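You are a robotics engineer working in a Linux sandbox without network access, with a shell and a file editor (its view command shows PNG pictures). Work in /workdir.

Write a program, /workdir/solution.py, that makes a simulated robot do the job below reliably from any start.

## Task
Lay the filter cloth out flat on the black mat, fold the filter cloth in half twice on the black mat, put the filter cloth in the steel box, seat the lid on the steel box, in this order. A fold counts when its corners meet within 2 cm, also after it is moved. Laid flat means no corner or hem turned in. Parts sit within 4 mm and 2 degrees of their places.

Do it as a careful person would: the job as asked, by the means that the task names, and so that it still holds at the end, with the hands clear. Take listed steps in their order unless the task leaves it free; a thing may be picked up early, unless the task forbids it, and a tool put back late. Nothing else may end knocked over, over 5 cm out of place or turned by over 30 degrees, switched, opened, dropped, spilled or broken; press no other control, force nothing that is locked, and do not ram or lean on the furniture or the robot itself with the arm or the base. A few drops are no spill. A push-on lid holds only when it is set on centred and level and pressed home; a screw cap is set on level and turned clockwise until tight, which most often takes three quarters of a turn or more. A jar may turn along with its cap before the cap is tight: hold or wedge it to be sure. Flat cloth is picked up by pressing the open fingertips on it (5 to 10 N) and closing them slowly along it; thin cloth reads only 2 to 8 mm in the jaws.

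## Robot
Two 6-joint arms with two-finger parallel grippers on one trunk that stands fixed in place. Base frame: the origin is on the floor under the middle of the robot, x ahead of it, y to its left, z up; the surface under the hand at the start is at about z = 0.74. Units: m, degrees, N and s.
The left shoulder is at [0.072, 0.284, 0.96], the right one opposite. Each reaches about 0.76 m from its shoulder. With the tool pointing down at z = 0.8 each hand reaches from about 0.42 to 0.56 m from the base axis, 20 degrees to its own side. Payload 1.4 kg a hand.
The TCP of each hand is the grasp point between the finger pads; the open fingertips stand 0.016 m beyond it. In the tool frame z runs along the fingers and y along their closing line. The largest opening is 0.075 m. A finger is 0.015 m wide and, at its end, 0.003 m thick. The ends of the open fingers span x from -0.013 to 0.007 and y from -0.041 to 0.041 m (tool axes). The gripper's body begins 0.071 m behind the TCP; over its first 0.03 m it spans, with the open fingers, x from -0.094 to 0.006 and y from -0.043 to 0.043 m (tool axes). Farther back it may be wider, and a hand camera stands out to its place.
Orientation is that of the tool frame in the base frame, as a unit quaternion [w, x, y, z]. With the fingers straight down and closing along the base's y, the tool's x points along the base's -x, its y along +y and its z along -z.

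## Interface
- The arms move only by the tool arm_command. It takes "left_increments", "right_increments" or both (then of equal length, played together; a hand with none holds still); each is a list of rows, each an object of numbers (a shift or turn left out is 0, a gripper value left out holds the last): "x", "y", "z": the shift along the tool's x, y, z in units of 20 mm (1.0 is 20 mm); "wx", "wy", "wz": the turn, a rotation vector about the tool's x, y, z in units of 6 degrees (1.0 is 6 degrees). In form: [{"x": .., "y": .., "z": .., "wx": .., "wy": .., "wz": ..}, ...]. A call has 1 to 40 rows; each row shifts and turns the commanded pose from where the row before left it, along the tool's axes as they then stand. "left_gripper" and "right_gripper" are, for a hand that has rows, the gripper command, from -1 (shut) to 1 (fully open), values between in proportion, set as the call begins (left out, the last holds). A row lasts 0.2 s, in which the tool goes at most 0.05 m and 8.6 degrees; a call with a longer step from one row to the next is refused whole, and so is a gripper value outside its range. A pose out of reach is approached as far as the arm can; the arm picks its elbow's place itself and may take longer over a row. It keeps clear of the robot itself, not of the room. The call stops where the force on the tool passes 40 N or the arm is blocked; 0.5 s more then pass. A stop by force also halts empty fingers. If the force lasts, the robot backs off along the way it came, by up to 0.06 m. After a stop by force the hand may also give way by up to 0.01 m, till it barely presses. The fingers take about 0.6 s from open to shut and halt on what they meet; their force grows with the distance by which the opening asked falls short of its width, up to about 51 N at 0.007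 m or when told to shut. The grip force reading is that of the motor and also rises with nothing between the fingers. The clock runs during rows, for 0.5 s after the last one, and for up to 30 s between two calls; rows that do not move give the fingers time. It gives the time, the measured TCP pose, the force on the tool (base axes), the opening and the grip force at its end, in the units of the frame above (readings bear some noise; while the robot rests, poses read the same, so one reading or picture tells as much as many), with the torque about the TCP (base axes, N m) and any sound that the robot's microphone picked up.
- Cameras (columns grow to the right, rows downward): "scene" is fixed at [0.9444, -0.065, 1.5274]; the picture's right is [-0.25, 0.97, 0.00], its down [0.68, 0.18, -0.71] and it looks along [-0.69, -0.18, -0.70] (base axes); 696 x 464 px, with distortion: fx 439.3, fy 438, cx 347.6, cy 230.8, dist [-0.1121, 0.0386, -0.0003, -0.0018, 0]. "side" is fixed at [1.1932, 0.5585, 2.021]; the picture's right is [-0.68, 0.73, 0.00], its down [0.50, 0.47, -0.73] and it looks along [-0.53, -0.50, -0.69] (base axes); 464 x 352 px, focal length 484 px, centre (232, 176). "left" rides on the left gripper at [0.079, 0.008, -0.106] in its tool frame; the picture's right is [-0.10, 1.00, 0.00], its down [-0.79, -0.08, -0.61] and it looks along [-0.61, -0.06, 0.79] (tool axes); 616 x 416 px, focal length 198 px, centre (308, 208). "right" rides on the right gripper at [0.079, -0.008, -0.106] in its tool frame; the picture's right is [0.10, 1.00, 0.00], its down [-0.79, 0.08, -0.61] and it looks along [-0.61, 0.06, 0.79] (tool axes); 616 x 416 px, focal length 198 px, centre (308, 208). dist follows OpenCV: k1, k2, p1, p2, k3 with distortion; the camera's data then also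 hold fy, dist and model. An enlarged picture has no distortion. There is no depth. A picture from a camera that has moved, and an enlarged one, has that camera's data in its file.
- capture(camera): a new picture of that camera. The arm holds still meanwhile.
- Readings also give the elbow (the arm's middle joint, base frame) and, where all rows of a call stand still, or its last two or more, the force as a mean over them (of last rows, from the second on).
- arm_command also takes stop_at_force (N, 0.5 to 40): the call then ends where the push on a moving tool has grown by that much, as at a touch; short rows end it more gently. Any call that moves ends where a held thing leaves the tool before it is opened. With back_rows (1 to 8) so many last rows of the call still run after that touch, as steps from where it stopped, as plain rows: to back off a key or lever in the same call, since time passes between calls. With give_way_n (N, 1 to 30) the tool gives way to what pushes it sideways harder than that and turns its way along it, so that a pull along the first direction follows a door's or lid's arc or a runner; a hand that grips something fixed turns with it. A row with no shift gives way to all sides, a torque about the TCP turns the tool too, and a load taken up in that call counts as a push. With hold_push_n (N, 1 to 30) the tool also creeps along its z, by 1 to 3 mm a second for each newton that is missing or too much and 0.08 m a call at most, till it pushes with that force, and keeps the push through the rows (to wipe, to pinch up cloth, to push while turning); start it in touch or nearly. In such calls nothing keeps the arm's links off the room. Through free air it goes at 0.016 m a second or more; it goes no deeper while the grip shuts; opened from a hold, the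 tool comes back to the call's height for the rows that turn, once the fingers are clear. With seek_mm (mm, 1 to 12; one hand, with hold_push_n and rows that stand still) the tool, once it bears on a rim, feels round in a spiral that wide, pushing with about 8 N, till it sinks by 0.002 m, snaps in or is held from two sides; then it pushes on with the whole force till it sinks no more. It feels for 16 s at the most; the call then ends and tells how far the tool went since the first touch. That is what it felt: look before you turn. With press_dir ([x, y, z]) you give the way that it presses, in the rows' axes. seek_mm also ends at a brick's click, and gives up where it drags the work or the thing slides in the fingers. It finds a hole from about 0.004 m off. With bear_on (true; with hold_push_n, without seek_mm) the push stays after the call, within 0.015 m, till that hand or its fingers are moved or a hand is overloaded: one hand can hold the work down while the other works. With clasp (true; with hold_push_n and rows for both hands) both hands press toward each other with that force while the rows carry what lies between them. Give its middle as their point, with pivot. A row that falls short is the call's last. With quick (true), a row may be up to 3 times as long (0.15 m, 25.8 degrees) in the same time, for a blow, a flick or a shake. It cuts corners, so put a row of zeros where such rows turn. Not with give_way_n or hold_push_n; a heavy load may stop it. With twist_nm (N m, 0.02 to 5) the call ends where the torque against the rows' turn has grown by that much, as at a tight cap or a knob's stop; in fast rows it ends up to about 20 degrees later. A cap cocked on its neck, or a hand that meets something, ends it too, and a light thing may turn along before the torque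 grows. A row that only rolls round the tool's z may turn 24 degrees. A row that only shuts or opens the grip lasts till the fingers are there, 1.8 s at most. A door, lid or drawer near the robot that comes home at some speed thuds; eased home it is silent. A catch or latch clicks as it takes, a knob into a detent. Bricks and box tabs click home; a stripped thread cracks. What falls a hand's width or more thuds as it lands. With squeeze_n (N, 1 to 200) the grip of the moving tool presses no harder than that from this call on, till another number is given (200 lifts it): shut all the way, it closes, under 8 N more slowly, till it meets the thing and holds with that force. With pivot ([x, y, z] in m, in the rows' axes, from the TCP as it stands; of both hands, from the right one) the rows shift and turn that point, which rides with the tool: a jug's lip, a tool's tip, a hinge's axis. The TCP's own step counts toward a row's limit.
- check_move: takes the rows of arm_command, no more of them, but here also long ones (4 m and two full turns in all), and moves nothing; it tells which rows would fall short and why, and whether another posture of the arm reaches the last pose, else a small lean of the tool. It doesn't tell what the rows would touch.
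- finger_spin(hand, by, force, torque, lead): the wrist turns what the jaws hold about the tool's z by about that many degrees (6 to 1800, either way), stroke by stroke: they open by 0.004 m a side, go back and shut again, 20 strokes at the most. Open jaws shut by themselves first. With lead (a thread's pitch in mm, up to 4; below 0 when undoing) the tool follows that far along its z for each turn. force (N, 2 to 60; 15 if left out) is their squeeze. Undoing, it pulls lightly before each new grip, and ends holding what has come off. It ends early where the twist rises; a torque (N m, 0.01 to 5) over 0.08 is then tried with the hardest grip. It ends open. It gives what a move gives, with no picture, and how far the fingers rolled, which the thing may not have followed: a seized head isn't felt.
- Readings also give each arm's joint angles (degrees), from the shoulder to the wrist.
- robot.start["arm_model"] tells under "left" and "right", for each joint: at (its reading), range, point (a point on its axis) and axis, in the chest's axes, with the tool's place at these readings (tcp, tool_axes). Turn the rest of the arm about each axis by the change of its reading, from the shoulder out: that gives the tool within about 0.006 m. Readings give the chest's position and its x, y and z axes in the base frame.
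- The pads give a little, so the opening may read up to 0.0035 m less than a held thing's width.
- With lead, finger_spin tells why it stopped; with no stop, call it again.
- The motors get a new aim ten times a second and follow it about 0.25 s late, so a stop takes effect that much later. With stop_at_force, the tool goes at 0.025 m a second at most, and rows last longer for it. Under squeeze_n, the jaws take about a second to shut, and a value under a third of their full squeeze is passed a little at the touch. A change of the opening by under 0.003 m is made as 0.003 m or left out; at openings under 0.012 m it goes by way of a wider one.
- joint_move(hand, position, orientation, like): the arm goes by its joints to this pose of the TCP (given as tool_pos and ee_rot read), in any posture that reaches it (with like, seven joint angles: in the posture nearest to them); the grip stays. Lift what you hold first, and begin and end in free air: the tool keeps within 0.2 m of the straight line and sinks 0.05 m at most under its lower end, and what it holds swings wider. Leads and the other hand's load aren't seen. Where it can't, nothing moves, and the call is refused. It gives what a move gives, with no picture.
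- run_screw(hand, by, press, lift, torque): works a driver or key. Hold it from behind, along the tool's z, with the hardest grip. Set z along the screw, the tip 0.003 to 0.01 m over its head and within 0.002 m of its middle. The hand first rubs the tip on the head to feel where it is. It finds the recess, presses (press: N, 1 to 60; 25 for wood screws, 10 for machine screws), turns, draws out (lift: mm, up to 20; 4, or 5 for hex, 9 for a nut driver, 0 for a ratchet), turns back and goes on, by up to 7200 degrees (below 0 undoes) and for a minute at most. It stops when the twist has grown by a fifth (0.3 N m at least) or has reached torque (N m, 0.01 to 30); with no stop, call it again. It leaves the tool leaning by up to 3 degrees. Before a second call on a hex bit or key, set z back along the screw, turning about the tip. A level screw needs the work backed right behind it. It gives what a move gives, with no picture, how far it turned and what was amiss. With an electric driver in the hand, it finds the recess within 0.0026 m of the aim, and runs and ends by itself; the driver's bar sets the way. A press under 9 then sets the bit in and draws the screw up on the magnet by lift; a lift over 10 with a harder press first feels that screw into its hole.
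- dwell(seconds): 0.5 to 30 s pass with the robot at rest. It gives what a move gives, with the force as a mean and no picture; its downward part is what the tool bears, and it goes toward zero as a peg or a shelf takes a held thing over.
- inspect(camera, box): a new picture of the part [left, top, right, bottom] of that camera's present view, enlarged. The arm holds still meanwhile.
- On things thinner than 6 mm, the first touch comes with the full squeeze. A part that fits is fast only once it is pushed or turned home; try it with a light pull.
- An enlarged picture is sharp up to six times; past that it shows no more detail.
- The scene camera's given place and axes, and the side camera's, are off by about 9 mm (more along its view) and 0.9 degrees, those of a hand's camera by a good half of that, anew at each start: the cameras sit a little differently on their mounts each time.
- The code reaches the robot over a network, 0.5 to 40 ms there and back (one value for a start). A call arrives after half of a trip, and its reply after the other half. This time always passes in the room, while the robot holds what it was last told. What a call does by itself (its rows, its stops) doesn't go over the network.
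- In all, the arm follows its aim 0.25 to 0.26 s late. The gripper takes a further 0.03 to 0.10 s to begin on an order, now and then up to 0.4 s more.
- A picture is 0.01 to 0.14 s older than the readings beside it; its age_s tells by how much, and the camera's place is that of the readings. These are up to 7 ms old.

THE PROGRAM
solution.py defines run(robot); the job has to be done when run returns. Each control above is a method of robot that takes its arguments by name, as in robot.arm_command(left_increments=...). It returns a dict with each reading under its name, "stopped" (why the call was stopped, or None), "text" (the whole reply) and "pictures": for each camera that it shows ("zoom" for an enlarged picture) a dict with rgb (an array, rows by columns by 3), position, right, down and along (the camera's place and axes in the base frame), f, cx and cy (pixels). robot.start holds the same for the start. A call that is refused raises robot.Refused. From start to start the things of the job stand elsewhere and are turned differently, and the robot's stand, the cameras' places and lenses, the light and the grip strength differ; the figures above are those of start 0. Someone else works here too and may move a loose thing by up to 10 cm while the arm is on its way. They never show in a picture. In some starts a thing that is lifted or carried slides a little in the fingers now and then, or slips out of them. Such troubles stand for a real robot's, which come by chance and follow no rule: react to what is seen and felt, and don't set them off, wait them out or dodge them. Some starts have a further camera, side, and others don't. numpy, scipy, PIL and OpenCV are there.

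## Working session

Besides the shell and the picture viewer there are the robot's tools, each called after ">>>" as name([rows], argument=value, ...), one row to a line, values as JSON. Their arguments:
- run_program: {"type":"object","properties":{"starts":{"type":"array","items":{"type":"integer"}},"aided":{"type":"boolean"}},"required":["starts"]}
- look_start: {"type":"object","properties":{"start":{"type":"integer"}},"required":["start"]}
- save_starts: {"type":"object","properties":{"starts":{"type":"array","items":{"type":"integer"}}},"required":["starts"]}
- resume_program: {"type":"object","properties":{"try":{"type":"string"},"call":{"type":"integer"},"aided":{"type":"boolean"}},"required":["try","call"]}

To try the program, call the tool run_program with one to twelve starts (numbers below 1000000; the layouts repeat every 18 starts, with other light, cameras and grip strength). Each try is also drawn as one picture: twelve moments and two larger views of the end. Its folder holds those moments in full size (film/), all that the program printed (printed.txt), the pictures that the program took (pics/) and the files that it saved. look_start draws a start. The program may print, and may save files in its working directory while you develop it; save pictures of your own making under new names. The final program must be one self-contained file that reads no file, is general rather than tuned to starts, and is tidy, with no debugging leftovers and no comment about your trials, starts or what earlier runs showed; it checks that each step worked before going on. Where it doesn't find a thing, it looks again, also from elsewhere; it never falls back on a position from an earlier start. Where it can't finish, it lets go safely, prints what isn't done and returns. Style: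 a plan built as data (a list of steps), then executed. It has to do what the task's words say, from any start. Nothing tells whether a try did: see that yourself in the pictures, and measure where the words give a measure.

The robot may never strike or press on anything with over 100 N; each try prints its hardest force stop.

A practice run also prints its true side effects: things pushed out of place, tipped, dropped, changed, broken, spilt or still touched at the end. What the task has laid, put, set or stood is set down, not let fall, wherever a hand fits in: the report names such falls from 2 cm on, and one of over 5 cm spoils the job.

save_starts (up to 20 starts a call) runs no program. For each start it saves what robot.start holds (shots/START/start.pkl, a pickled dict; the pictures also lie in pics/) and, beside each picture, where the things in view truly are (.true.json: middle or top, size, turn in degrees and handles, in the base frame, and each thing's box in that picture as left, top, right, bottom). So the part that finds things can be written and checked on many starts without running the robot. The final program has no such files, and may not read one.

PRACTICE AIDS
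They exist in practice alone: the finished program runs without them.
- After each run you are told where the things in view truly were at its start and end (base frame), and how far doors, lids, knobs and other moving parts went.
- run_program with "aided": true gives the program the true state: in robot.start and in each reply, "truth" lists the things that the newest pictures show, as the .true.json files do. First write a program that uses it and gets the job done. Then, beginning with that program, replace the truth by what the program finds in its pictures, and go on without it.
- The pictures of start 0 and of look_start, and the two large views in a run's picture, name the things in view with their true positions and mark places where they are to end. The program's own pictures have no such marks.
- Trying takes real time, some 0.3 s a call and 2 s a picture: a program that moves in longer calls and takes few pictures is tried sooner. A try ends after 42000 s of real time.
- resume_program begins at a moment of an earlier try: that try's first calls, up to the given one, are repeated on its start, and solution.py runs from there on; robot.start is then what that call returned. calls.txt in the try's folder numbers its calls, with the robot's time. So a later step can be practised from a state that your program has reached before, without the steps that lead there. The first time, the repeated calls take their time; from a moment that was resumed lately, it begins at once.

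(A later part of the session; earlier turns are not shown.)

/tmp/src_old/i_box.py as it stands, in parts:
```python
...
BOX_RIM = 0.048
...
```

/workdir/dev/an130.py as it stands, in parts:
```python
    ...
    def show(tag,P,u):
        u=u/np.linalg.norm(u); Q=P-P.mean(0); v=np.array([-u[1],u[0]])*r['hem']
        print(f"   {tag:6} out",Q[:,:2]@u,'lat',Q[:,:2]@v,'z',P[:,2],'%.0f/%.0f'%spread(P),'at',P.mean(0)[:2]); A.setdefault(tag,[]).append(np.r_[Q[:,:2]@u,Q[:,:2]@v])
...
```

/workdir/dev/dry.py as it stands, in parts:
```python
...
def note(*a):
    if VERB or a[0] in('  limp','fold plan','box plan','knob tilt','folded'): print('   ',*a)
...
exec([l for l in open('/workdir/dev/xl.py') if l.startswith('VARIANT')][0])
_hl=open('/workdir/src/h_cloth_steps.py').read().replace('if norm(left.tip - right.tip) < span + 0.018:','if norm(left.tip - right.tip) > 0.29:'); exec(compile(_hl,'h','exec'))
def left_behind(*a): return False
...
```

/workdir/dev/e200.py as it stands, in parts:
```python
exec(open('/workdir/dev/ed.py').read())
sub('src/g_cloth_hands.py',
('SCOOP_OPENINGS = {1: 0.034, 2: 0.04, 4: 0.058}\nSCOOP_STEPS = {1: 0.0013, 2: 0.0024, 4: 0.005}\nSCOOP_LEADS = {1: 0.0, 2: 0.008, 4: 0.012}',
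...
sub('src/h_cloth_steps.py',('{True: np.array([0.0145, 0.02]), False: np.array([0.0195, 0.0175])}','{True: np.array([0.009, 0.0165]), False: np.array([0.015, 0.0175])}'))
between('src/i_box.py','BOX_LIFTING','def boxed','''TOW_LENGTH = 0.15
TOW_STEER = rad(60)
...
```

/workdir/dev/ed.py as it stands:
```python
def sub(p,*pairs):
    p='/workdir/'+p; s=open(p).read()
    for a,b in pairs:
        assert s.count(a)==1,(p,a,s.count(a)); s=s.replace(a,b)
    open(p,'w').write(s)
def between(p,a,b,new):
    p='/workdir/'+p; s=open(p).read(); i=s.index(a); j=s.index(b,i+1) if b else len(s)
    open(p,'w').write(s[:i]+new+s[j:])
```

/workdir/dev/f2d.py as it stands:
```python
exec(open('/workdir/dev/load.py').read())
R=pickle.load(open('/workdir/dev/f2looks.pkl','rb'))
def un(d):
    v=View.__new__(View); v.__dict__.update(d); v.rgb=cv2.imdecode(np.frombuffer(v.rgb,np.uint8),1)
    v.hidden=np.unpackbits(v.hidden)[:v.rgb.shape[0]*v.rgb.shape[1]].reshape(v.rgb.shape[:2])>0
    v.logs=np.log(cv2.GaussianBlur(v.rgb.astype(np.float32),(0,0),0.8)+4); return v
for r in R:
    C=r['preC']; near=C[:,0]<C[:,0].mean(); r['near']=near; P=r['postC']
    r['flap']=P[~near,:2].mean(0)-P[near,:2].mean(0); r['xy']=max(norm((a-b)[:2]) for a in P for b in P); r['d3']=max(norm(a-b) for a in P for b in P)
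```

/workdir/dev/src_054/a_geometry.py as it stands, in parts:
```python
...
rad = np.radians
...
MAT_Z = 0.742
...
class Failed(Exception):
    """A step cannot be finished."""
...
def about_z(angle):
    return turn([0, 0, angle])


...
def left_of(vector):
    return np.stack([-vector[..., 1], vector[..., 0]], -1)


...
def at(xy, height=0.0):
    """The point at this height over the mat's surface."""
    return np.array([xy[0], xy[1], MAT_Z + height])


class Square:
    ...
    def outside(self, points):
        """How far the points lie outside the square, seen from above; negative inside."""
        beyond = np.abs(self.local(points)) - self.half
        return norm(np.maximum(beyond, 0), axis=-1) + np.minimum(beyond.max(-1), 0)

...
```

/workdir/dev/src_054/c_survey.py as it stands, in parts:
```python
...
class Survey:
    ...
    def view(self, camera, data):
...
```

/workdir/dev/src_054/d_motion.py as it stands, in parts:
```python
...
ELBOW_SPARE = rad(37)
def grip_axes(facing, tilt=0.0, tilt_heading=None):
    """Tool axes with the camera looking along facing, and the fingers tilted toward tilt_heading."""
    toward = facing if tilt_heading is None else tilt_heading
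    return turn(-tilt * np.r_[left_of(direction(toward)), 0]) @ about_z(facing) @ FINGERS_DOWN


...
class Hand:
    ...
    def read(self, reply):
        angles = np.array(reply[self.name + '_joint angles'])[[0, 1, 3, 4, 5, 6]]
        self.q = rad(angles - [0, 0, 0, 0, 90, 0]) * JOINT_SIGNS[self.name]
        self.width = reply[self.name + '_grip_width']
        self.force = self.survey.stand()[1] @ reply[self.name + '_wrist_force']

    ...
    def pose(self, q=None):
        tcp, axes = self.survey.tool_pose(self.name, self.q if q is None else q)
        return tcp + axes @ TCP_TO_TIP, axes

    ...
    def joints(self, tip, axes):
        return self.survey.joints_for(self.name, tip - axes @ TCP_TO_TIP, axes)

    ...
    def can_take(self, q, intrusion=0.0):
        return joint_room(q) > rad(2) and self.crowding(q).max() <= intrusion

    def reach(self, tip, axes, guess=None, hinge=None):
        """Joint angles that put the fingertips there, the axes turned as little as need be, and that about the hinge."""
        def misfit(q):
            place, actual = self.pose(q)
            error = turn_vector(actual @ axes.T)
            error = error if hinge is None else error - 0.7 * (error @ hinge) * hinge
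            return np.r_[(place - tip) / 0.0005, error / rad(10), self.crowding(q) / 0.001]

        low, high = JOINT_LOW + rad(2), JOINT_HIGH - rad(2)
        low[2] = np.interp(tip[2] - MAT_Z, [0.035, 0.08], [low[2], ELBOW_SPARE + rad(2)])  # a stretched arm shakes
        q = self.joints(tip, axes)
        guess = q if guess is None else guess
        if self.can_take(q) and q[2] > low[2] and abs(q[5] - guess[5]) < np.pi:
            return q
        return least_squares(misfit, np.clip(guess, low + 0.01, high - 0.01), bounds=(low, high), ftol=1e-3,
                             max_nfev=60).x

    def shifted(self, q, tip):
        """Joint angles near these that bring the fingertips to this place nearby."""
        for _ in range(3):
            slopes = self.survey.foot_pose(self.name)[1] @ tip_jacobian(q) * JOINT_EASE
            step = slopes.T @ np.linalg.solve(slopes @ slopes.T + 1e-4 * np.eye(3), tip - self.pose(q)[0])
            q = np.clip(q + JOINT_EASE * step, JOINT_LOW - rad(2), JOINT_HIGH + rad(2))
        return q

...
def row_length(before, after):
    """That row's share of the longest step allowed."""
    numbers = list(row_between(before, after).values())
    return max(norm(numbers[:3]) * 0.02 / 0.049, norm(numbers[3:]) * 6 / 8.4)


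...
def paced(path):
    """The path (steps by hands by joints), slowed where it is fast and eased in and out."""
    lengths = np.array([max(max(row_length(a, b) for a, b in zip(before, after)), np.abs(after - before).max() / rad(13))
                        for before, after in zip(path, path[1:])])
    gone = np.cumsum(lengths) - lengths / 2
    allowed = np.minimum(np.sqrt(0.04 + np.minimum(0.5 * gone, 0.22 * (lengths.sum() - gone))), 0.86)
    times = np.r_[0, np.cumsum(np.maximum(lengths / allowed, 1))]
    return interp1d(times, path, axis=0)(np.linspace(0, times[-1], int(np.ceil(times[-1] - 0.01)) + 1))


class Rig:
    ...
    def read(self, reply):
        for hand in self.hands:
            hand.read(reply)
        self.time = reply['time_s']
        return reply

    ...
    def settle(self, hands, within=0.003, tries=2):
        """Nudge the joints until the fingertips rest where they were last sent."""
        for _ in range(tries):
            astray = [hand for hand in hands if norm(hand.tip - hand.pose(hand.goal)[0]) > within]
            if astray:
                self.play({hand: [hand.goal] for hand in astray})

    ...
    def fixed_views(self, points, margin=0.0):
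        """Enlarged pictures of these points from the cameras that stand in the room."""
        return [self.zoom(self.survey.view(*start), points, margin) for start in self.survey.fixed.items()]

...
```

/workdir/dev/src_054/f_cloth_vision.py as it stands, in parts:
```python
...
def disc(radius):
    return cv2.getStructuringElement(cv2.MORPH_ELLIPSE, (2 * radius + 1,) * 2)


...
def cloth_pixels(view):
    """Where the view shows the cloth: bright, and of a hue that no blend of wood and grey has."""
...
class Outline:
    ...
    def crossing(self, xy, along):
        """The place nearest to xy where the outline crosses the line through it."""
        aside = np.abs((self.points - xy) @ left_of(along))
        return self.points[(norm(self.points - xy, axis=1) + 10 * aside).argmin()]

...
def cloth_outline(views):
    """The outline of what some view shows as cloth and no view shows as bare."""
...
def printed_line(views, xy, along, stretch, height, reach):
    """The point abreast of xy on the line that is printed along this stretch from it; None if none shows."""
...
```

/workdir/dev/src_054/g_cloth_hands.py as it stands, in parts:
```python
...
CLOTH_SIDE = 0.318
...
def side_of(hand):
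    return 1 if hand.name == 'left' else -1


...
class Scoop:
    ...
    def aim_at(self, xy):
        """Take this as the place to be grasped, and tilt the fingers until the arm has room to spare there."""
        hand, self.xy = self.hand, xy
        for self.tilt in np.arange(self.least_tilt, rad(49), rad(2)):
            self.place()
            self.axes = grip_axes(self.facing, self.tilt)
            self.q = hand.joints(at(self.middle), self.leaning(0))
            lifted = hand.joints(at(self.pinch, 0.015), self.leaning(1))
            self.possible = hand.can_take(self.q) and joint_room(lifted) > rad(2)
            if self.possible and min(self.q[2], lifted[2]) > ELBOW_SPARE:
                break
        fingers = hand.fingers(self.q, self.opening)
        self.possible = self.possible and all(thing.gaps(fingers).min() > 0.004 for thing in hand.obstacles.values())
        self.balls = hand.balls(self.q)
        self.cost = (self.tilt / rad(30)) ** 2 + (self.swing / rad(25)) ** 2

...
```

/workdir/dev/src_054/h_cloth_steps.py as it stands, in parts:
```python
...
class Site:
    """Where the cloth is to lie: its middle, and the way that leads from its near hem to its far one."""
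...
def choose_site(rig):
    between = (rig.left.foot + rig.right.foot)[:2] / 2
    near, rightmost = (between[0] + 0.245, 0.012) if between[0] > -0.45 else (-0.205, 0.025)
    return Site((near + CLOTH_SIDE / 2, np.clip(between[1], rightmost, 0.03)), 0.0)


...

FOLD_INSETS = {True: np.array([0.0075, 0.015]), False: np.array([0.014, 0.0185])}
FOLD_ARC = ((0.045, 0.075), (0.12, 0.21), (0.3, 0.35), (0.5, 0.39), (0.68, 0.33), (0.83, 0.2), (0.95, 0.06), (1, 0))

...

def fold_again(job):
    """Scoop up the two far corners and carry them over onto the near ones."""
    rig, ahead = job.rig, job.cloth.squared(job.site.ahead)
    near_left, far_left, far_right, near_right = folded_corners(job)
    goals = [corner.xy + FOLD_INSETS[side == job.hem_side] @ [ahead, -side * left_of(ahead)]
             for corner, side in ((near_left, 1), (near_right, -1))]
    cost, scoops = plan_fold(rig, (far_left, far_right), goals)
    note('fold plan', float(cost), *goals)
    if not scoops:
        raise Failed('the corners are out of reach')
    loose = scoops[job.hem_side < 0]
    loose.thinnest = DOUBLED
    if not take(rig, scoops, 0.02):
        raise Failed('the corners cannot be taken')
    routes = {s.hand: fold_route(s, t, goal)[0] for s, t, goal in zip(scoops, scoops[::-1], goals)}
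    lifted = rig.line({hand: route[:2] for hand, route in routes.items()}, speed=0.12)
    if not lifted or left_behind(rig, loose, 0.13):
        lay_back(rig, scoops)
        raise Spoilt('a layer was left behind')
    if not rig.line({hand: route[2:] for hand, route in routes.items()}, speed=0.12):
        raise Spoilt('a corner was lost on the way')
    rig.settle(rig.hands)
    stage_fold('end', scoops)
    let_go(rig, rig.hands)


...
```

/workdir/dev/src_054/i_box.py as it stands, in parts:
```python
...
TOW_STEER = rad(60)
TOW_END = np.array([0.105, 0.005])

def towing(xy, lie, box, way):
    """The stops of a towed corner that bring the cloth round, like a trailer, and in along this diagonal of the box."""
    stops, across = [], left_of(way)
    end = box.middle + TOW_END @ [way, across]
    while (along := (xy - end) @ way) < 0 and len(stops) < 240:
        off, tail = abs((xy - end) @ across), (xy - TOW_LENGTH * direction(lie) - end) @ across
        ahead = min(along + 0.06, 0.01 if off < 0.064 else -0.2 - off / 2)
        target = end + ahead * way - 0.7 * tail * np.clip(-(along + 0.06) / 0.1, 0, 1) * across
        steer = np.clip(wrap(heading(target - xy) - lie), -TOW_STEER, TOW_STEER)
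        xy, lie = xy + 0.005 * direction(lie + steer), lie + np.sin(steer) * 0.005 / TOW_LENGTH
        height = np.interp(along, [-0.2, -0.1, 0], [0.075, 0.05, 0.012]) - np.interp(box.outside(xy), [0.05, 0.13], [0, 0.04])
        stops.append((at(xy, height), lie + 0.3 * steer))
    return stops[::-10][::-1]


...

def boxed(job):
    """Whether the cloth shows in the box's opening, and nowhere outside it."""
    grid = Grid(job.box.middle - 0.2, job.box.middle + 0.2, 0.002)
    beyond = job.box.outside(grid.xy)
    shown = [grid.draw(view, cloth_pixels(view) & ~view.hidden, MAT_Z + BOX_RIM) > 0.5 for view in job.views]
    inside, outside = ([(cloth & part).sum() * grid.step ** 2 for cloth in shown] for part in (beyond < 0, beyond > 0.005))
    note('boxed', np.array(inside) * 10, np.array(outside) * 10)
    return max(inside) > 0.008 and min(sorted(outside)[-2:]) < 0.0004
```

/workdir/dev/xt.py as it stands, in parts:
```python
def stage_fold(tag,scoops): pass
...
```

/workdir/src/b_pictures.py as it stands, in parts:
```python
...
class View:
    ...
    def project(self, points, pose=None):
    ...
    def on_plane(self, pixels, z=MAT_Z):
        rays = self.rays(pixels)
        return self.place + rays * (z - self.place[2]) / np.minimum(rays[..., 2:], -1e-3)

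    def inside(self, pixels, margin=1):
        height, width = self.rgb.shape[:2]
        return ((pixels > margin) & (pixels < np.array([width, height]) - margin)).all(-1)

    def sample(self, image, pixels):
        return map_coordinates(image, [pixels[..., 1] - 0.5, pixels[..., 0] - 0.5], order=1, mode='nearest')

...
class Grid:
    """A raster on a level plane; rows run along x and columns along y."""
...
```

```bash
cd /workdir && cat dev/an154.py; echo -----; cat dev/an142.py; echo ----; cat dev/an159.py; echo; echo ----; cat dev/an120.py
```

```text
exec(open('/workdir/dev/f2d.py').read())
FT=pickle.load(open('/workdir/dev/f2feat2.pkl','rb'))
for r,f in zip(R,FT):
    vs=[un(d) for d in r['pre']]; pre=cloth_outline(vs)
    a=pre.squared(np.array([1.,0])); h=left_of(a)*r['hem']; F=np.array([a,h]).T
    q=pre.quad(a); c=q[0 if r['hem']>0 else 3].xy; f['blunt']=q[0 if r['hem']>0 else 3].blunt
    g=lambda p,ax:np.nan if p is None else (p-c)@ax
    f['l1']=g(printed_line(vs,c+.08*a-.02*h,-h,(0.,.04),.004,.02),a)
    f['l2']=g(printed_line(vs,c+.16*a-.02*h,-h,(0.,.04),.004,.02),a)
    f['l3']=g(printed_line(vs,c+.24*a-.02*h,-h,(0.,.04),.004,.02),a)
    f['m1']=g(printed_line(vs,c+.02*a-.08*h,a,(0.,.04),.004,.02),h)
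    f['m3']=g(printed_line(vs,c+.26*a-.08*h,a,(0.,.04),.004,.02),h)
    A=(pre.points-c)@F
    def edge(P,ax,lo,hi,sign):
        m=(P[:,1-ax]>lo)&(P[:,1-ax]<hi)&((P[:,ax]-np.median(P[:,ax]))*sign>0.03); return np.median(P[m,ax]) if m.sum()>3 else np.nan
    f['hem3']=edge(A,1,.26,.3,1); f['cl3']=edge(A,1,.26,.3,-1)
    I=lambda x:(np.array(x)*1e3).round()
    P=f['pre']; o=np.argsort(r['preC'][:,2]+10*~r['near'])
    print(f"{r['run']:13}{r['hem']:+d} F-px {f['F'].mean(0)[0]*1e3-f['px']*1e3:.0f} near0 {f['near0']*1e3:.0f} lines",I([f['l1'],f['l2'],f['l3']]),f"far0 {f['far0']*1e3:.0f} m",I([f['m1'],f['m3']]),'hem',I([f['hem0'],f['hem3']]),'cl',I([f['cl0'],f['cl3']]),'pre',I(P[o]).astype(int).tolist(),'N',I(f['N']).astype(int).tolist())
pickle.dump(FT,open('/workdir/dev/f2feat3.pkl','wb'))
-----
# dataset of pre/post F2 looks
exec(open('/workdir/dev/load.py').read())
import os
sys.path.insert(0,'/workdir/dev'); from an120 import folds,spread
from multiprocessing import Pool
def look(L,n):
    ns=[k for k in range(n-8,n+1) if k in L.by]; out=[]
    for k in ns[::-1]:
        if L.by[k]['name'] not in('capture','inspect'): break
        out.append(k)
    out=out[::-1]; caps={L.by[k]['args']['camera']:k for k in out if L.by[k]['name']=='capture'}; ins={L.by[k]['args']['camera']:k for k in out if L.by[k]['name']=='inspect'}
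    return list(caps.values())+list(ins.values())
def pack(v):
    d=dict(v.__dict__); d.pop('logs'); d['rgb']=cv2.imencode('.png',v.rgb)[1].tobytes(); d['hidden']=np.packbits(v.hidden); return d
def one(run):
    out=[]
    if not os.path.exists(f'/workdir/runs/{run}/log.pkl'): return out
    lines=open(f'/workdir/runs/{run}/notes.txt').read().split('\n'); L=None
    ar=[i for i,l in enumerate(lines) if '== area' in l and '[[' in l]
    for i,l in enumerate(lines):
        if 'snap end' not in l: continue
        hs=[re.search(r' limp .* hem (-?1)',x) for x in lines[:i]]; hs=[m for m in hs if m]
        pre=[k for k in ar if k<i]; post=[k for k in ar if k>i]
        if not(hs and pre and post): continue
        L=L or Log(run); rec=dict(run=run,hem=int(hs[-1][1]))
        for tag,k in(('pre',pre[-1]),('post',post[0])):
            n=int(lines[k][1:].split()[0]); rec[tag+'n']=n; rec[tag+'C']=np.array(eval(re.search(r'(\[\[.*?\]\])',lines[k])[1]),float)/1e3
            vs=[L.view(m) for m in look(L,n)]; rec[tag]=[pack(v) for v in vs if getattr(v,'registered',True)]
        out.append(rec)
    return out
if __name__=='__main__':
    runs=sorted({r['run'] for r in folds(['04','05']) if 'F2' in r})
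    with Pool(8) as p: R=[r for rs in p.map(one,runs) for r in rs]
    pickle.dump(R,open('/workdir/dev/f2looks.pkl','wb')); print(len(R),[r['run'] for r in R])
----
# dataset of looks at the boxed cloth
exec(open('/workdir/dev/an142.py').read().split("def one")[0])
def one(run):
    out=[]
    if not os.path.exists(f'/workdir/runs/{run}/log.pkl'): return out
    lines=open(f'/workdir/runs/{run}/notes.txt').read().split('\n'); L=None
    for i,l in enumerate(lines):
        if '#### put' not in l: continue
        k=next((j for j in range(i,len(lines)) if '== area' in lines[j] and '[[' in lines[j]),None)
        if k is None: continue
        L=L or Log(run); n=int(lines[k][1:].split()[0]); C=np.array(eval(re.search(r'(\[\[.*?\]\])',lines[k])[1]),float)/1e3
        T=next(t for m in range(n,0,-1) if m in L.by for t in [L.truth(m,'steel box')] if t)
        box=(L.to_mat(T['centre'])[:2],rad(T['yaw'])-rad(L.D['extra']['mat']['yaw']+90))
        if C[:,1].mean()>-.15: continue
        out.append(dict(run=run,n=n,C=C,box=box,views=[pack(v) for v in (L.view(m) for m in look(L,n)) if getattr(v,'registered',True)]))
    return out
runs=sorted(r.split('/')[-1] for p in('04','05') for r in glob.glob(f'/workdir/runs/{p}*'))
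with Pool(8) as p: R=[r for rs in p.map(one,runs) for r in rs]
pickle.dump(R,open('/workdir/dev/boxlooks.pkl','wb')); print(len(R),[(r['run'],round(spread(r['C'])[0]*1e3)) for r in R])

----
# compact: per fold F1 pair errors, F2 and BOX positions (ahead, toward hem side) relative to NB..; stats
import sys,re,glob,numpy as np
np.set_printoptions(linewidth=220,precision=1,suppress=True)
def spread(P): return max(np.linalg.norm((a-b)[:2]) for a in P for b in P),max(np.linalg.norm(a-b) for a in P for b in P)
def folds(prefixes):
    R=[]
    for run in sorted(r.split('/')[-1] for p in prefixes for r in glob.glob(f'/workdir/runs/{p}*')):
        tag='';order=None;F=None;rec=None
        try: L=open(f'/workdir/runs/{run}/notes.txt')
        except OSError: continue
        for l in L:
            if '####' in l: tag=l.split('#### ')[1].strip(); continue
            m=re.search(r' limp .* hem (-?1)',l)
            if m and F is not None:
                side=int(m[1]); near=F[:,0]<F[:,0].mean(); bottom=(F[:,1]-F[:,1].mean())*side<0
                try: order=[int(np.flatnonzero((near==a)&(bottom==b))[0]) for a,b in((1,1),(1,0),(0,0),(0,1))]
                except IndexError: order=None; continue
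                rec=dict(run=run,hem=side,flat=F[order],par='SW'[order[0]%2]); R.append(rec)
            m=re.search(r'== area.*?(\[\[.*?\]\])',l)
            if not m: continue
            F=np.array(eval(m[1]),float)
            if order is None: continue
            key='F2' if tag.startswith('fold the cloth in half again') else 'F1' if tag.startswith('fold') else 'BOX' if tag.startswith('put') else None
            if key: rec[key]=F[order]; rec[key+'n']=l.split(']')[0][1:]
    return R
if __name__=='__main__':
    verbose='-v' in sys.argv; R=folds([a for a in sys.argv[1:] if a[0]!='-']); T=[];B=[]
    for r in R:
        s=np.array([1,r['hem'],1])
        line=f"{r['run']:13} hem{r['hem']:+d} {r['par']}"
        if 'F1' in r: C=r['F1']*s; line+=f" F1 {(C[1]-C[0])[:2].astype(int)} {(C[2]-C[3])[:2].astype(int)}"
        if 'F2' in r and spread(r['F2'])[0]<60:
            P=r['F2']*s; Q=P-P.mean(0); T.append(np.c_[Q[:,:2],P[:,2]]); line+=f" F2 x{Q[:,0].round().astype(int)} y{Q[:,1].round().astype(int)} z{P[:,2].astype(int)} %.0f/%.0f"%spread(P)
            if 'BOX' in r:
                a=np.radians(-90 if r['hem']>0 else 180); M=np.array([[np.cos(a),-np.sin(a),0],[np.sin(a),np.cos(a),0],[0,0,1]])
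                P=(r['BOX']@M)*s; Q2=P-P.mean(0); line+=f" BOX x{Q2[:,0].round().astype(int)} y{Q2[:,1].round().astype(int)} z{P[:,2].astype(int)} %.0f/%.0f"%spread(P)
                if spread(P)[0]<45: B.append(Q2-Q)
        if verbose: print(re.sub(r'\[ +','[',re.sub(' +',' ',line)))
    T=np.array(T); print(len(T),'F2 mean x',T[:,:,0].mean(0),'y',T[:,:,1].mean(0),'z',T[:,:,2].mean(0)); print('   sd x',T[:,:,0].std(0),'y',T[:,:,1].std(0),'z',T[:,:,2].std(0))
    for nm,d in(('flap',T[:,2:].mean(1)-T[:,:2].mean(1)),('NT-NB',T[:,1]-T[:,0]),('FT-FB',T[:,2]-T[:,3])): print('  ',nm,'mean',d.mean(0),'sd',d.std(0))
    S=np.array([spread(P) for P in T]); print('   xy',np.percentile(S[:,0],[50,80,90]),(S[:,0]<=20).mean().round(2),'D',np.percentile(S[:,1],[50,80,90]),(S[:,1]<=20).mean().round(2))
    U=T.copy(); U[:,2:,:2]-=(T[:,2:].mean(1)-T[:,:2].mean(1)).mean(0)[:2]; S=np.array([spread(P) for P in U]); print('   unbiased xy',np.percentile(S[:,0],[50,80,90]),(S[:,0]<=20).mean().round(2),'D',np.percentile(S[:,1],[50,80,90]),(S[:,1]<=20).mean().round(2))
    U=T.copy(); U[:,2:,:2]-=(T[:,2:].mean(1)-T[:,:2].mean(1))[:,None,:2]; S=np.array([spread(P) for P in U]); print('   ideal flap xy',np.percentile(S[:,0],[50,80,90]),(S[:,0]<=20).mean().round(2),'D',np.percentile(S[:,1],[50,80,90]),(S[:,1]<=20).mean().round(2))
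    if B and '-b' in sys.argv: B=np.array(B); print(len(B),'tow change x',B[:,:,0].mean(0),'y',B[:,:,1].mean(0),'sd',B[:,:,0].std(0),B[:,:,1].std(0))
```

```bash
cd /workdir && python3 dev/an120.py 053 054 -v; for r in runs/054*; do echo $r $(grep -c '####' $r/notes.txt) $(tail -n 3 $r/notes.txt | cut -c1-200 | tr '\n' ' '); done; grep -n -A12 "def stage_fold" dev/x[lcs].py; grep -n "TOW_END\|tail \*" dev/src_053/i_box.py
```

```text
053_start199 hem+1 W F1 [13 -6] [-4 -2] F2 x[-6 0 4 2] y[1 3 -1 -4] z[1 9 17 22] 10/23 BOX x[-7 -4 4 8] y[9 4 -6 -6] z[14 26 29 33] 21/28
053_start200 hem+1 W F1 [-15 12] [-12 -6] F2 x[9 -2 -4 -2] y[-6 7 -1 0] z[1 3 17 21] 17/24 BOX x[-7 -7 5 8] y[5 3 -4 -4] z[25 28 36 36] 17/21
053_start201 hem+1 W F1 [-1 -5] [-10 -3] F2 x[0 2 0 -4] y[4 2 -2 -4] z[2 3 9 12] 9/13 BOX x[-2 -2 6 -2] y[3 -1 -4 1] z[4 8 13 15] 11/14
053_start202 hem-1 W F1 [-3 4] [-2 0] F2 x[-4 0 1 2] y[-3 2 -1 1] z[3 3 14 15] 7/14 BOX x[-15 1 3 12] y[1 2 -4 1] z[6 19 15 17] 27/29
053_start203 hem-1 W F1 [-13 8] [-6 -8] F2 x[7 0 -5 -3] y[-8 4 0 4] z[1 1 13 6] 15/19 BOX x[-5 1 -1 5] y[4 2 -8 2] z[12 13 19 18] 12/14
053_start204 hem-1 W F1 [1 0] [-2 -6]
053_start204 hem-1 W F1 [3 3] [2 -14]
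053_start205 hem-1 W F1 [-1 4] [-4 -1] F2 x[1 2 -7 4] y[0 4 2 -6] z[1 7 9 15] 14/16 BOX x[-2 -2 -4 8] y[1 0 -1 -1] z[6 20 22 20] 12/18
053_start206 hem-1 W F1 [-1 -4] [-2 0] F2 x[0 0 -4 4] y[-2 -5 8 0] z[1 3 1 10] 14/14 BOX x[-2 -5 -3 9] y[0 0 0 -2] z[22 24 28 27] 14/14
053_start207 hem-1 W F1 [-9 5] [0 1] F2 x[4 -2 -1 0] y[-8 5 -2 5] z[1 8 16 16] 14/20 BOX x[-12 -4 6 10] y[6 2 -8 0] z[24 29 26 30] 24/25
053_start208 hem-1 W F1 [3 2] [-11 -13] F2 x[2 5 -3 -4] y[-5 0 1 4] z[1 8 1 12] 11/15 BOX x[2 5 -2 -4] y[-2 -3 0 6] z[1 7 1 10] 13/13
053_start209 hem+1 W F1 [1 2] [2 -9] F2 x[1 7 -7 -2] y[-2 2 -6 6] z[1 2 10 8] 17/18 BOX x[-1 1 4 -3] y[2 2 -9 4] z[3 5 21 15] 15/22
053_start210 hem-1 W F1 [3 9] [-13 -9] F2 x[-7 -3 3 8] y[-10 2 8 -1] z[1 1 6 9] 21/21 BOX x[-11 -6 4 12] y[1 1 0 -1] z[3 7 12 17] 23/27
054_start211 hem-1 W F1 [2 3] [-4 0] F2 x[-2 4 -2 -1] y[1 6 -3 -5] z[2 2 10 16] 12/18 BOX x[-42 -33 26 49] y[12 17 -20 -9] z[17 10 30 8] 93/94
054_start212 hem+1 W F1 [-2 6] [-4 2] F2 x[-1 1 1 -2] y[0 8 -6 -1] z[6 7 15 11] 14/16 BOX x[7 2 -7 -3] y[5 5 -4 -6] z[4 5 17 12] 17/22
054_start213 hem+1 W F1 [-3 0] [-10 -10] F2 x[3 2 -8 3] y[-2 2 1 -2] z[1 3 1 11] 11/15 BOX x[0 -2 -5 7] y[2 2 -2 -2] z[3 4 5 14] 12/15
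054_start215 hem-1 W F1 [0 1] [-3 -2] F2 x[10 12 -14 -8] y[5 6 -4 -6] z[1 3 1 5] 29/29 BOX x[6 11 -14 -2] y[5 4 -5 -5] z[3 5 3 7] 27/27
054_start217 hem+1 W F1 [-1 -6] [-4 -2] F2 x[-4 -3 7 1] y[-2 2 0 0] z[5 7 17 12] 11/16 BOX x[9 -7 -3 1] y[4 3 -6 -1] z[23 14 23 24] 16/18
054_start218 hem+1 W F1 [3 0] [-6 -4] F2 x[-2 3 -3 1] y[-4 0 5 -2] z[1 2 0 10] 9/13 BOX x[3 1 -5 1] y[4 1 -1 -5] z[12 11 8 16] 9/11
054_start219 hem+1 W F1 [-4 2] [-6 10] F2 x[5 3 0 -8] y[6 10 -6 -9] z[1 7 14 6] 22/22 BOX x[7 3 -4 -5] y[12 9 -9 -12] z[3 10 15 14] 27/29
054_start220 hem+1 W F1 [4 -9] [-2 -1] F2 x[-1 -1 1 2] y[3 -2 0 0] z[3 4 14 11] 5/12 BOX x[4 -6 -1 3] y[10 0 -7 -2] z[16 10 17 19] 18/18
054_start221 hem+1 W F1 [0 -5] [-1 1] F2 x[3 5 -6 -2] y[4 8 -6 -4] z[1 7 12 6] 18/18 BOX x[4 1 -4 0] y[6 5 -7 -3] z[3 11 17 17] 15/21
054_start222 hem-1 W F1 [-2 -1] [-7 -8] F2 x[8 10 -15 -4] y[-8 -7 9 6] z[1 2 1 6] 30/30
054_start222 hem-1 W F1 [0 -2] [-7 -8]
21 F2 mean x [ 1.3  2.2 -2.9 -0.6] y [-1.7  2.8 -0.2 -0.9] z [ 1.7  4.4  9.4 11.4]
   sd x [4.6 4.1 5.3 3.7] y [4.4 4.  4.6 4.1] z [1.4 2.6 6.1 4.6]
   flap mean [-3.5 -1.1  7.4] sd [7.5 7.  4.1]
   NT-NB mean [1.  4.4 2.7] sd [4.3 4.8 2.6]
   FT-FB mean [-2.3  0.8 -2. ] sd [5.3 5.1 5.7]
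   xy [13.6 17.8 22. ] 0.81 D [18.5 22.  23.6] 0.67
   unbiased xy [13.6 17.  23.4] 0.86 D [16.2 22.5 23.9] 0.71
   ideal flap xy [ 8.2 13.  13.6] 1.0 D [13.2 15.2 18.2] 0.9
runs/054_start211 11 [474 511s] ridges 0.000 None 0.000 0.000 [474 511s] ridges 0.000 0.000 0.000 None [474 511s] LEFT UNDONE []
runs/054_start212 10 [356 392s] ridges 0.000 None 0.000 0.000 [356 392s] ridges 0.000 0.004 0.000 None [356 392s] LEFT UNDONE []
runs/054_start213 8 [270 326s] ridges 0.000 None 0.000 0.000 [270 326s] ridges 0.000 0.003 0.000 None [270 326s] LEFT UNDONE []
runs/054_start214 0 NO SIDE CAMERA
runs/054_start215 8 [276 334s] ridges 0.000 None 0.000 0.000 [276 334s] ridges 0.000 0.000 0.000 None [276 334s] LEFT UNDONE []
runs/054_start216 18 [439 699s] == area 0.0702 open 0.690 top 0.771 [[27, 168, 1], [-2, -139, 14], [-105, -88, 4], [-188, 184, 5]] D [116, 216, 285, 289, 309, 373] [439 699s] THINGS lid [ 0.3 -1.3] -0.0d z-0.5 sl[ 0.1 -0.5] 0.105 box [ 0.1 -3.1] 0.3d z-0.0 sl[ 0. -0.] [439 699s] LEFT UNDONE ['spread the cloth out', 'lay its corners flat', 'turn the cloth the right way', 'fold the cloth in half', 'fold the cloth in half again', 'put the cloth in the box', 'seat the
runs/054_start217 13 [410 407s] ridges 0.000 None 0.000 0.000 [410 407s] ridges 0.000 0.009 0.000 None [410 407s] LEFT UNDONE []
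runs/054_start218 18 [409 450s] PRINT seat the lid on the box: the lid is out of reach [414 452s] == area 0.0202 open 0.260 top 0.767 [[-4, -265, 11], [-1, -267, 12], [-10, -265, 16], [-6, -259, 8]] D [4, 7, 8, 10, 10, 11] [414 452s] LEFT UNDONE ['seat the lid on the box']
runs/054_start219 15 [548 586s] ridges 0.000 None 0.000 0.000 [548 586s] ridges 0.000 0.000 0.000 None [548 586s] LEFT UNDONE []
runs/054_start220 8 [297 332s] ridges 0.000 None 0.000 0.000 [297 332s] ridges 0.000 0.003 0.000 None [297 332s] LEFT UNDONE []
runs/054_start221 13 [453 495s] ridges 0.000 None 0.000 0.000 [453 495s] ridges 0.000 0.001 0.000 None [453 495s] LEFT UNDONE []
runs/054_start222 17 [579 674s] held Scoop l sw0 op34 st1.3 ld0 sl0.85 | w17 z12 pinch 28 tool [[0, 3, -14]] [590 693s] == area 0.0408 open 0.450 top 0.780 [[164, -125, 9], [88, 23, 2], [-64, 194, 30], [119, 10, 1]] D [34, 143, 167, 230, 261, 393] [590 693s] LEFT UNDONE ['spread the cloth out', 'lay its corners flat', 'turn the cloth the right way', 'fold the cloth in half', 'fold the cloth in half again', 'put the cloth in the box', 'seat the
dev/xs.py:2:def stage_fold(tag,scoops):
dev/xs.py-3-    rig=SPY[0].rig; snap(rig,tag,np.mean([s.hand.tip for s in scoops],0)*[1,1,0]+[0,0,MAT_Z+.03],.2,[s.hand for s in scoops])
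dev/xs.py-4-def vary(s,**k):
dev/xs.py-5-    for a,v in k.items(): setattr(s,a,v[RNG[0].integers(len(v))] if isinstance(v,tuple) else v)
dev/xs.py-6-    s.aim_at(s.xy); return s
dev/xs.py-7-def stage_scoop(tag,scoops):
dev/xs.py-8-    spy=SPY[0]
dev/xs.py-9-    for s in scoops:
dev/xs.py-10-        if isinstance(s,LinePinch): continue
dev/xs.py-11-        if tag=='down':
dev/xs.py-12-            s.rec=dict(kind=getattr(s,'name',type(s).__name__),hand=s.hand.name,**{k:getattr(s,k) for k in 'xy bisector inward layers opening step lead slide press narrowest tilt facing swing middle pinch'.split()}); REC.append(s.rec); spy.extra=REC
dev/xs.py-13-        d=s.rec[tag]=dict(pose=s.hand.pose(),w=s.hand.width,F=s.hand.force.copy(),q=s.hand.q.copy(),n=spy.n)
dev/xs.py-14-        if tag!='ready' and (s.layers>1 or tag!='shut'):
7:TOW_END = 0.09
13:    while (along := (xy - box.middle) @ way) < TOW_END and len(stops) < 240:
15:        ahead = min(along + 0.06, TOW_END + 0.01 if off < 0.05 else -0.1 - off / 2)
16:        target = box.middle + ahead * way - 0.4 * tail * np.clip((TOW_END - 0.06 - along) / 0.1, 0, 1) * across
19:        height = np.interp(along, [-0.1, 0, TOW_END], [0.075, 0.05, 0.012]) - np.interp(box.outside(xy), [0.05, 0.13], [0, 0.04])
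```

```bash
cd /workdir && cat > /tmp/e1.py <<'EOF'
exec(open('/workdir/dev/ed.py').read())
sub('src/h_cloth_steps.py',
("""FOLD_INSETS = {True: np.array([0.0075, 0.015]), False: np.array([0.014, 0.0185])}
""","""FOLD_INSETS = {True: np.array([0.020, 0.0135]), False: np.array([0.026, 0.0235])}
FOLD_GAUGES = {True: (0.04, 0.0063), False: (0.115, 0.0073)}
FLAP_LINE_INSET = 0.0615
"""),
("""def fold_again(job):
""","""def fold_excess(job, folded, corner, ahead, hand):
    \"\"\"How much too far ahead the fold lies on this hand's side; None if that does not show.\"\"\"
    inset, short = FOLD_GAUGES[side_of(hand) == job.hem_side]
    near = corner - inset * job.hem_side * left_of(ahead)
    middle = (job.cloth.crossing(near, ahead) + job.cloth.crossing(near + CLOTH_SIDE * ahead, ahead)) / 2
    excess = (folded.crossing(middle, ahead) - middle) @ ahead + short if len(folded.points) else np.inf
    return excess if -0.016 < excess < 0.027 else None


def draw_flap_home(job, corner, ahead):
    \"\"\"Draw the flap, laid a little short, on until the fold halves the cloth and the printed lines are in line.\"\"\"
    rig, outward = job.rig, job.hem_side * left_of(ahead)
    for first in (True, False):
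        views = rig.fixed_views([at(corner + 0.08 * (ahead - outward))], 0.15)
        excess = [fold_excess(job, cloth_outline(views), corner, ahead, hand) for hand in rig.hands]
        pulls = np.clip([0.01 * first if part is None else 1.6 * part for part in excess], 0, 0.025)
        line = printed_line(views, corner + 0.04 * ahead - 0.066 * outward, ahead, (0, 0.08), 0.008, 0.016)
        off = 0.0 if line is None or not first else (line - corner) @ outward + FLAP_LINE_INSET
        aside = -np.clip(off, -0.008, 0.008) * (abs(off) > 0.004)
        stage_flap(job, corner, ahead, excess, line, pulls, aside)
        if pulls.max() < 0.003 and not aside:
            break
        rig.line({hand: [hand.shifted(hand.goal, hand.pose(hand.goal)[0] + np.r_[aside * outward - pull * ahead, 0])]
                  for hand, pull in zip(rig.hands, pulls)}, speed=0.03)
        rig.settle(rig.hands)


def fold_again(job):
"""),
("""    rig.settle(rig.hands)
    stage_fold('end', scoops)
""","""    rig.settle(rig.hands)
    draw_flap_home(job, (near_left if job.hem_side > 0 else near_right).xy, ahead)
    stage_flap(job, (near_left if job.hem_side > 0 else near_right).xy, ahead)
"""),
)
sub('src/d_motion.py',
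("""    lengths = np.array([max(max(row_length(a, b) for a, b in zip(before, after)), np.abs(after - before).max() / rad(13))
                        for before, after in zip(path, path[1:])])
""","""    briskest = np.interp(path[1:, :, 2:3], rad([40, 70]), rad([6, 13]))  # a stretched arm shakes
    lengths = np.maximum([max(map(row_length, before, after)) for before, after in zip(path, path[1:])],
                         (np.abs(np.diff(path, axis=0)) / briskest).max((1, 2)))
"""),
("""ELBOW_SPARE + rad(2)])  # a stretched arm shakes""","""ELBOW_SPARE + rad(2)])"""),
)
sub('src/g_cloth_hands.py',
("""            if self.possible and min(self.q[2], lifted[2]) > ELBOW_SPARE:
""","""            spare = ELBOW_SPARE + np.interp(self.tilt, rad([38, 44]), [rad(5), 0])
            if self.possible and min(self.q[2], lifted[2]) > spare:
"""))
sub('src/i_box.py',
("TOW_END = np.array([0.105, 0.005])","TOW_END = np.array([0.105, 0.003])"),
("- 0.7 * tail","- 0.55 * tail"),
("""def boxed(job):
    \"\"\"Whether the cloth shows in the box's opening, and nowhere outside it.\"\"\"
""","""def rumpled(view, box):
    \"\"\"The area of sharp shadows on the cloth round the box's middle, as far as the view shows it over the rim.\"\"\"
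    xy = box.middle + Grid((-0.055, -0.055), (0.055, 0.055), 0.001).xy @ about_z(-box.yaw)[:2, :2]
    pixels = view.project(np.dstack([xy, np.full(xy.shape[:2], MAT_Z + 0.01)]))
    shown = (view.inside(pixels) & (view.sample(np.uint8(cloth_pixels(view) & ~view.hidden), pixels) > 0)
             & (box.outside(view.on_plane(pixels, MAT_Z + BOX_RIM + 0.005)) < -0.008))
    shown = cv2.erode(cv2.morphologyEx(np.uint8(shown), cv2.MORPH_CLOSE, disc(5)), disc(6)) > 0
    light = cv2.GaussianBlur(view.sample(view.logs[..., 0], pixels), (0, 0), 1)
    return (shown & (cv2.morphologyEx(light, cv2.MORPH_GRADIENT, disc(3)) > 0.12)).sum() * 0.001 ** 2


def boxed(job):
    \"\"\"Whether the cloth shows smooth in the box's opening, and nowhere outside it.\"\"\"
"""),
("""    return max(inside) > 0.008 and min(sorted(outside)[-2:]) < 0.0004
""","""    creases = sum(rumpled(view, job.box) for view in job.views if view.camera == 'right')
    note('creases', round(creases * 1e6))
    return max(inside) > 0.008 and min(sorted(outside)[-2:]) < 0.0004 and creases < 0.0003
"""))
sub('src/h_cloth_steps.py',
("""    return Site((near + CLOTH_SIDE / 2, np.clip(between[1], rightmost, 0.03)), 0.0)
""","""    site = Site((near + CLOTH_SIDE / 2, np.clip(between[1], rightmost, 0.03)), 0.0)
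    for hand in rig.hands:
        corner = at(site.xy(-CLOTH_SIDE / 2, side_of(hand) * CLOTH_SIDE / 2), 0.014)
        if not any(hand.can_take(hand.joints(corner, grip_axes(hand.outward(corner), tilt)), 0.01) for tilt in rad([0, 20, 40])):
            raise Failed(f'the {hand.name} hand cannot get at its side of the mat')
    return site
"""))
EOF
python3 /tmp/e1.py; cat dev/xl.py | head -60; sed -n 1,40p dev/xc.py; cat dev/f2d.py; cat dev/an160.py | head -20
```

```text
LIDS=np.array([[0.263, -0.644], [0.659, -0.388], [0.683, -0.403], [0.705, -0.352], [0.706, -0.343], [0.647, -0.348], [0.618, -0.231], [0.623, -0.29], [0.678, -0.251], [0.73, -0.211], [0.639, -0.254], [0.581, -0.254], [0.667, -0.355], [0.643, -0.302], [0.608, -0.395], [0.644, -0.39], [0.686, -0.363], [0.642, -0.254]])
def layout(spy):
    t=spy.thing('steel lid'); return int(norm(LIDS-t['centre'][:2],axis=1).argmin())
def last_truth(spy,name):
    return next((t for e in spy.log[::-1] for t in e['reply'].get('truth') or [] if t['name']==name),None) or next(t for t in spy.start['truth'] if t['name']==name)
def true_square(spy,name,half=.103,height=.048):
    t=last_truth(spy,name); return Square(to_mat(spy,t['centre']),rad(t['yaw']-spy.mat['yaw']),half,height)
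VARIANT=dict(wide=.03,long=.035,fill=.8,swing=0)
def fresh_truth(name):
    spy=SPY[0]
    for cam in (None,'scene','left','right'):
        if cam: spy.capture(camera=cam)
        for e in spy.log[::-1]:
            if e['name'] not in('capture','inspect'): break
            t=next((t for t in e['reply'].get('truth') or [] if t['name']==name),None)
            if t: return t
    return last_truth(spy,name)
def dq(s,T): return 'None' if s is None else f'{((s.middle-T.middle)*1e3).round(1)} {np.degrees(wrap(s.yaw-T.yaw,np.pi/2)):.1f}d z{(s.height-T.height)*1e3:.1f} sl{np.degrees(s.slope).round(1)}'
def true_lid():
    spy=SPY[0]; t=fresh_truth('steel lid'); s=Square(to_mat(spy,t['centre']),rad(t['yaw']-spy.mat['yaw']),.105,t['centre'][2]-.801+.0515); s.t=t; return s
def stage_lid(tag,a,b=None,aim=None):
    spy=SPY[0]
    if not spy.truth: return note('  ',tag,a.middle,None if b is None else dq(b,a))
    T=true_lid(); B=true_square(spy,'steel box'); B.height=.0515
    note('  ',tag,'| true-box',dq(T,B).split(' sl')[0],'tilt',T.t['tilt'],'| thought',dq(a,T),*(['| aim',aim-B.middle,'box',B.middle] if aim is not None else ['| seen',dq(b,T)]))
def stage_box(tag,b):
    if SPY[0].truth: note('  ',tag,dq(b,true_square(SPY[0],'steel box')))
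    else: note('  ',tag,b and b.middle)
def stage_things(job):
    spy=SPY[0]
    if not spy.truth: return note('   things',job.lid.middle,job.lid.height,job.box.middle)
    L=true_lid(); B=true_square(spy,'steel box')
    if max(norm(job.lid.middle-L.middle),norm(job.box.middle-B.middle),abs(job.lid.height-L.height))>.003 or not job.lid.half: note('   THINGS lid',dq(job.lid,L),job.lid.half,'box',dq(job.box,B))
def print(*a): note('PRINT',*a)
def flat_truth(job):
    t=fresh_truth('filter cloth'); C=to_mat(SPY[0],t['own_corners']); D=np.sort([norm(C[i]-C[j]) for i in range(4) for j in range(i)])
    note('flaw',float(flaw(job.cloth,job.site)))
    return t['lies_open']>=.97 and D[0]>.3 and job.cloth.quad(job.site.ahead) is not None
def attempt(job,name,act,focus,look=True):
    note('####',name,1); ok=True
    try: act(job)
    except (Failed,job.rig.robot.Refused) as e: print(f'{name}: {e}'); ok=False
    if look or not ok: free_hands(job); job.look(focus)
    return ok
def corners_now():
    return to_mat(SPY[0],fresh_truth('filter cloth')['own_corners'])-[0,0,MAT_Z]
def snap(rig,tag,point,margin=.12,hands=()):
    n=SPY[0].n+1; rig.fixed_views([point],margin)
    for h in hands: rig.glance(h)
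    C=corners_now(); note('  snap',tag,f'pic{n}',C,'D',np.sort([norm(C[i]-C[j]) for i in range(4) for j in range(i)]),'tips',*[h.tip-[0,0,MAT_Z] for h in rig.hands],'w',[round(h.width*1e4) for h in rig.hands])
def resumed_job(spy,rig,focus=MAT_FOCUS):
    job=Job(rig); job.box=true_square(spy,'steel box',BOX_HALF,BOX_RIM); job.lid=true_lid(); job.lid.half=LID_HALF; job.lid.height=max(job.lid.height,.008)
    hands=[rig.look(h.name) for h in rig.hands]; steel=rig.fixed_views([at(STEEL_FOCUS)],0.28)
    job.views=hands+rig.fixed_views([at(focus)],.25); job.cloth=cloth_outline(job.views); job.track(steel+hands)
    return job
exec(open('/workdir/dev/load.py').read())
R=pickle.load(open('/workdir/dev/f2looks.pkl','rb'))
def un(d):
    v=View.__new__(View); v.__dict__.update(d); v.rgb=cv2.imdecode(np.frombuffer(v.rgb,np.uint8),1)
    v.hidden=np.unpackbits(v.hidden)[:v.rgb.shape[0]*v.rgb.shape[1]].reshape(v.rgb.shape[:2])>0
    v.logs=np.log(cv2.GaussianBlur(v.rgb.astype(np.float32),(0,0),0.8)+4); return v
for r in R:
    C=r['preC']; near=C[:,0]<C[:,0].mean(); r['near']=near; P=r['postC']
    r['flap']=P[~near,:2].mean(0)-P[near,:2].mean(0); r['xy']=max(norm((a-b)[:2]) for a in P for b in P); r['d3']=max(norm(a-b) for a in P for b in P)
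exec(open('/workdir/dev/f2d.py').read().split("R=pickle")[0]); exec('def un'+open('/workdir/dev/f2d.py').read().split("def un")[1].split("for r in R")[0])
R=pickle.load(open('/workdir/dev/boxlooks.pkl','rb')); ims=[]
def creases(view,grid,height,draw=False):
    top=cv2.morphologyEx(np.uint8(grid.draw(view,cloth_pixels(view)&~view.hidden,MAT_Z+height)>.5),cv2.MORPH_CLOSE,disc(9))
    inner=cv2.erode(np.uint8(largest_patch(top)[1]),disc(16))>0
    light=grid.draw(view,view.logs[...,0],MAT_Z+height).astype(np.float32)
    hat=cv2.morphologyEx(light,cv2.MORPH_BLACKHAT,disc(8))
    if draw:
        im=np.ascontiguousarray(grid.draw(view,view.rgb,MAT_Z+height).astype(np.uint8)); im[inner&(hat>.2)]=(255,0,0); im[cv2.Canny(np.uint8(inner)*255,1,2)>0]=(0,255,0); return im
    return [int((inner&(hat>t)).sum()) for t in(.15,.25)]
for r in R:
    vs=[un(d) for d in r['views']]; g=Grid(r['box'][0]-.13,r['box'][0]+.13,.001); C=r['C']; xy=max(norm((a-b)[:2]) for a in C for b in C)
    print(r['run'],round(xy*1e3),[(v.camera,creases(v,g,.008)) for v in vs])
    v=next(v for v in vs if v.camera=='right'); im=creases(v,g,.008,True); cv2.putText(im,f"{r['run'][-3:]} {xy*1e3:.0f}",(3,14),0,.5,(0,255,255),2)
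    for p in C: cv2.circle(im,tuple(int(k) for k in g.cell(p[:2])[::-1]),3,(0,0,255),1)
    ims.append(im)
sheet(ims,7)
```

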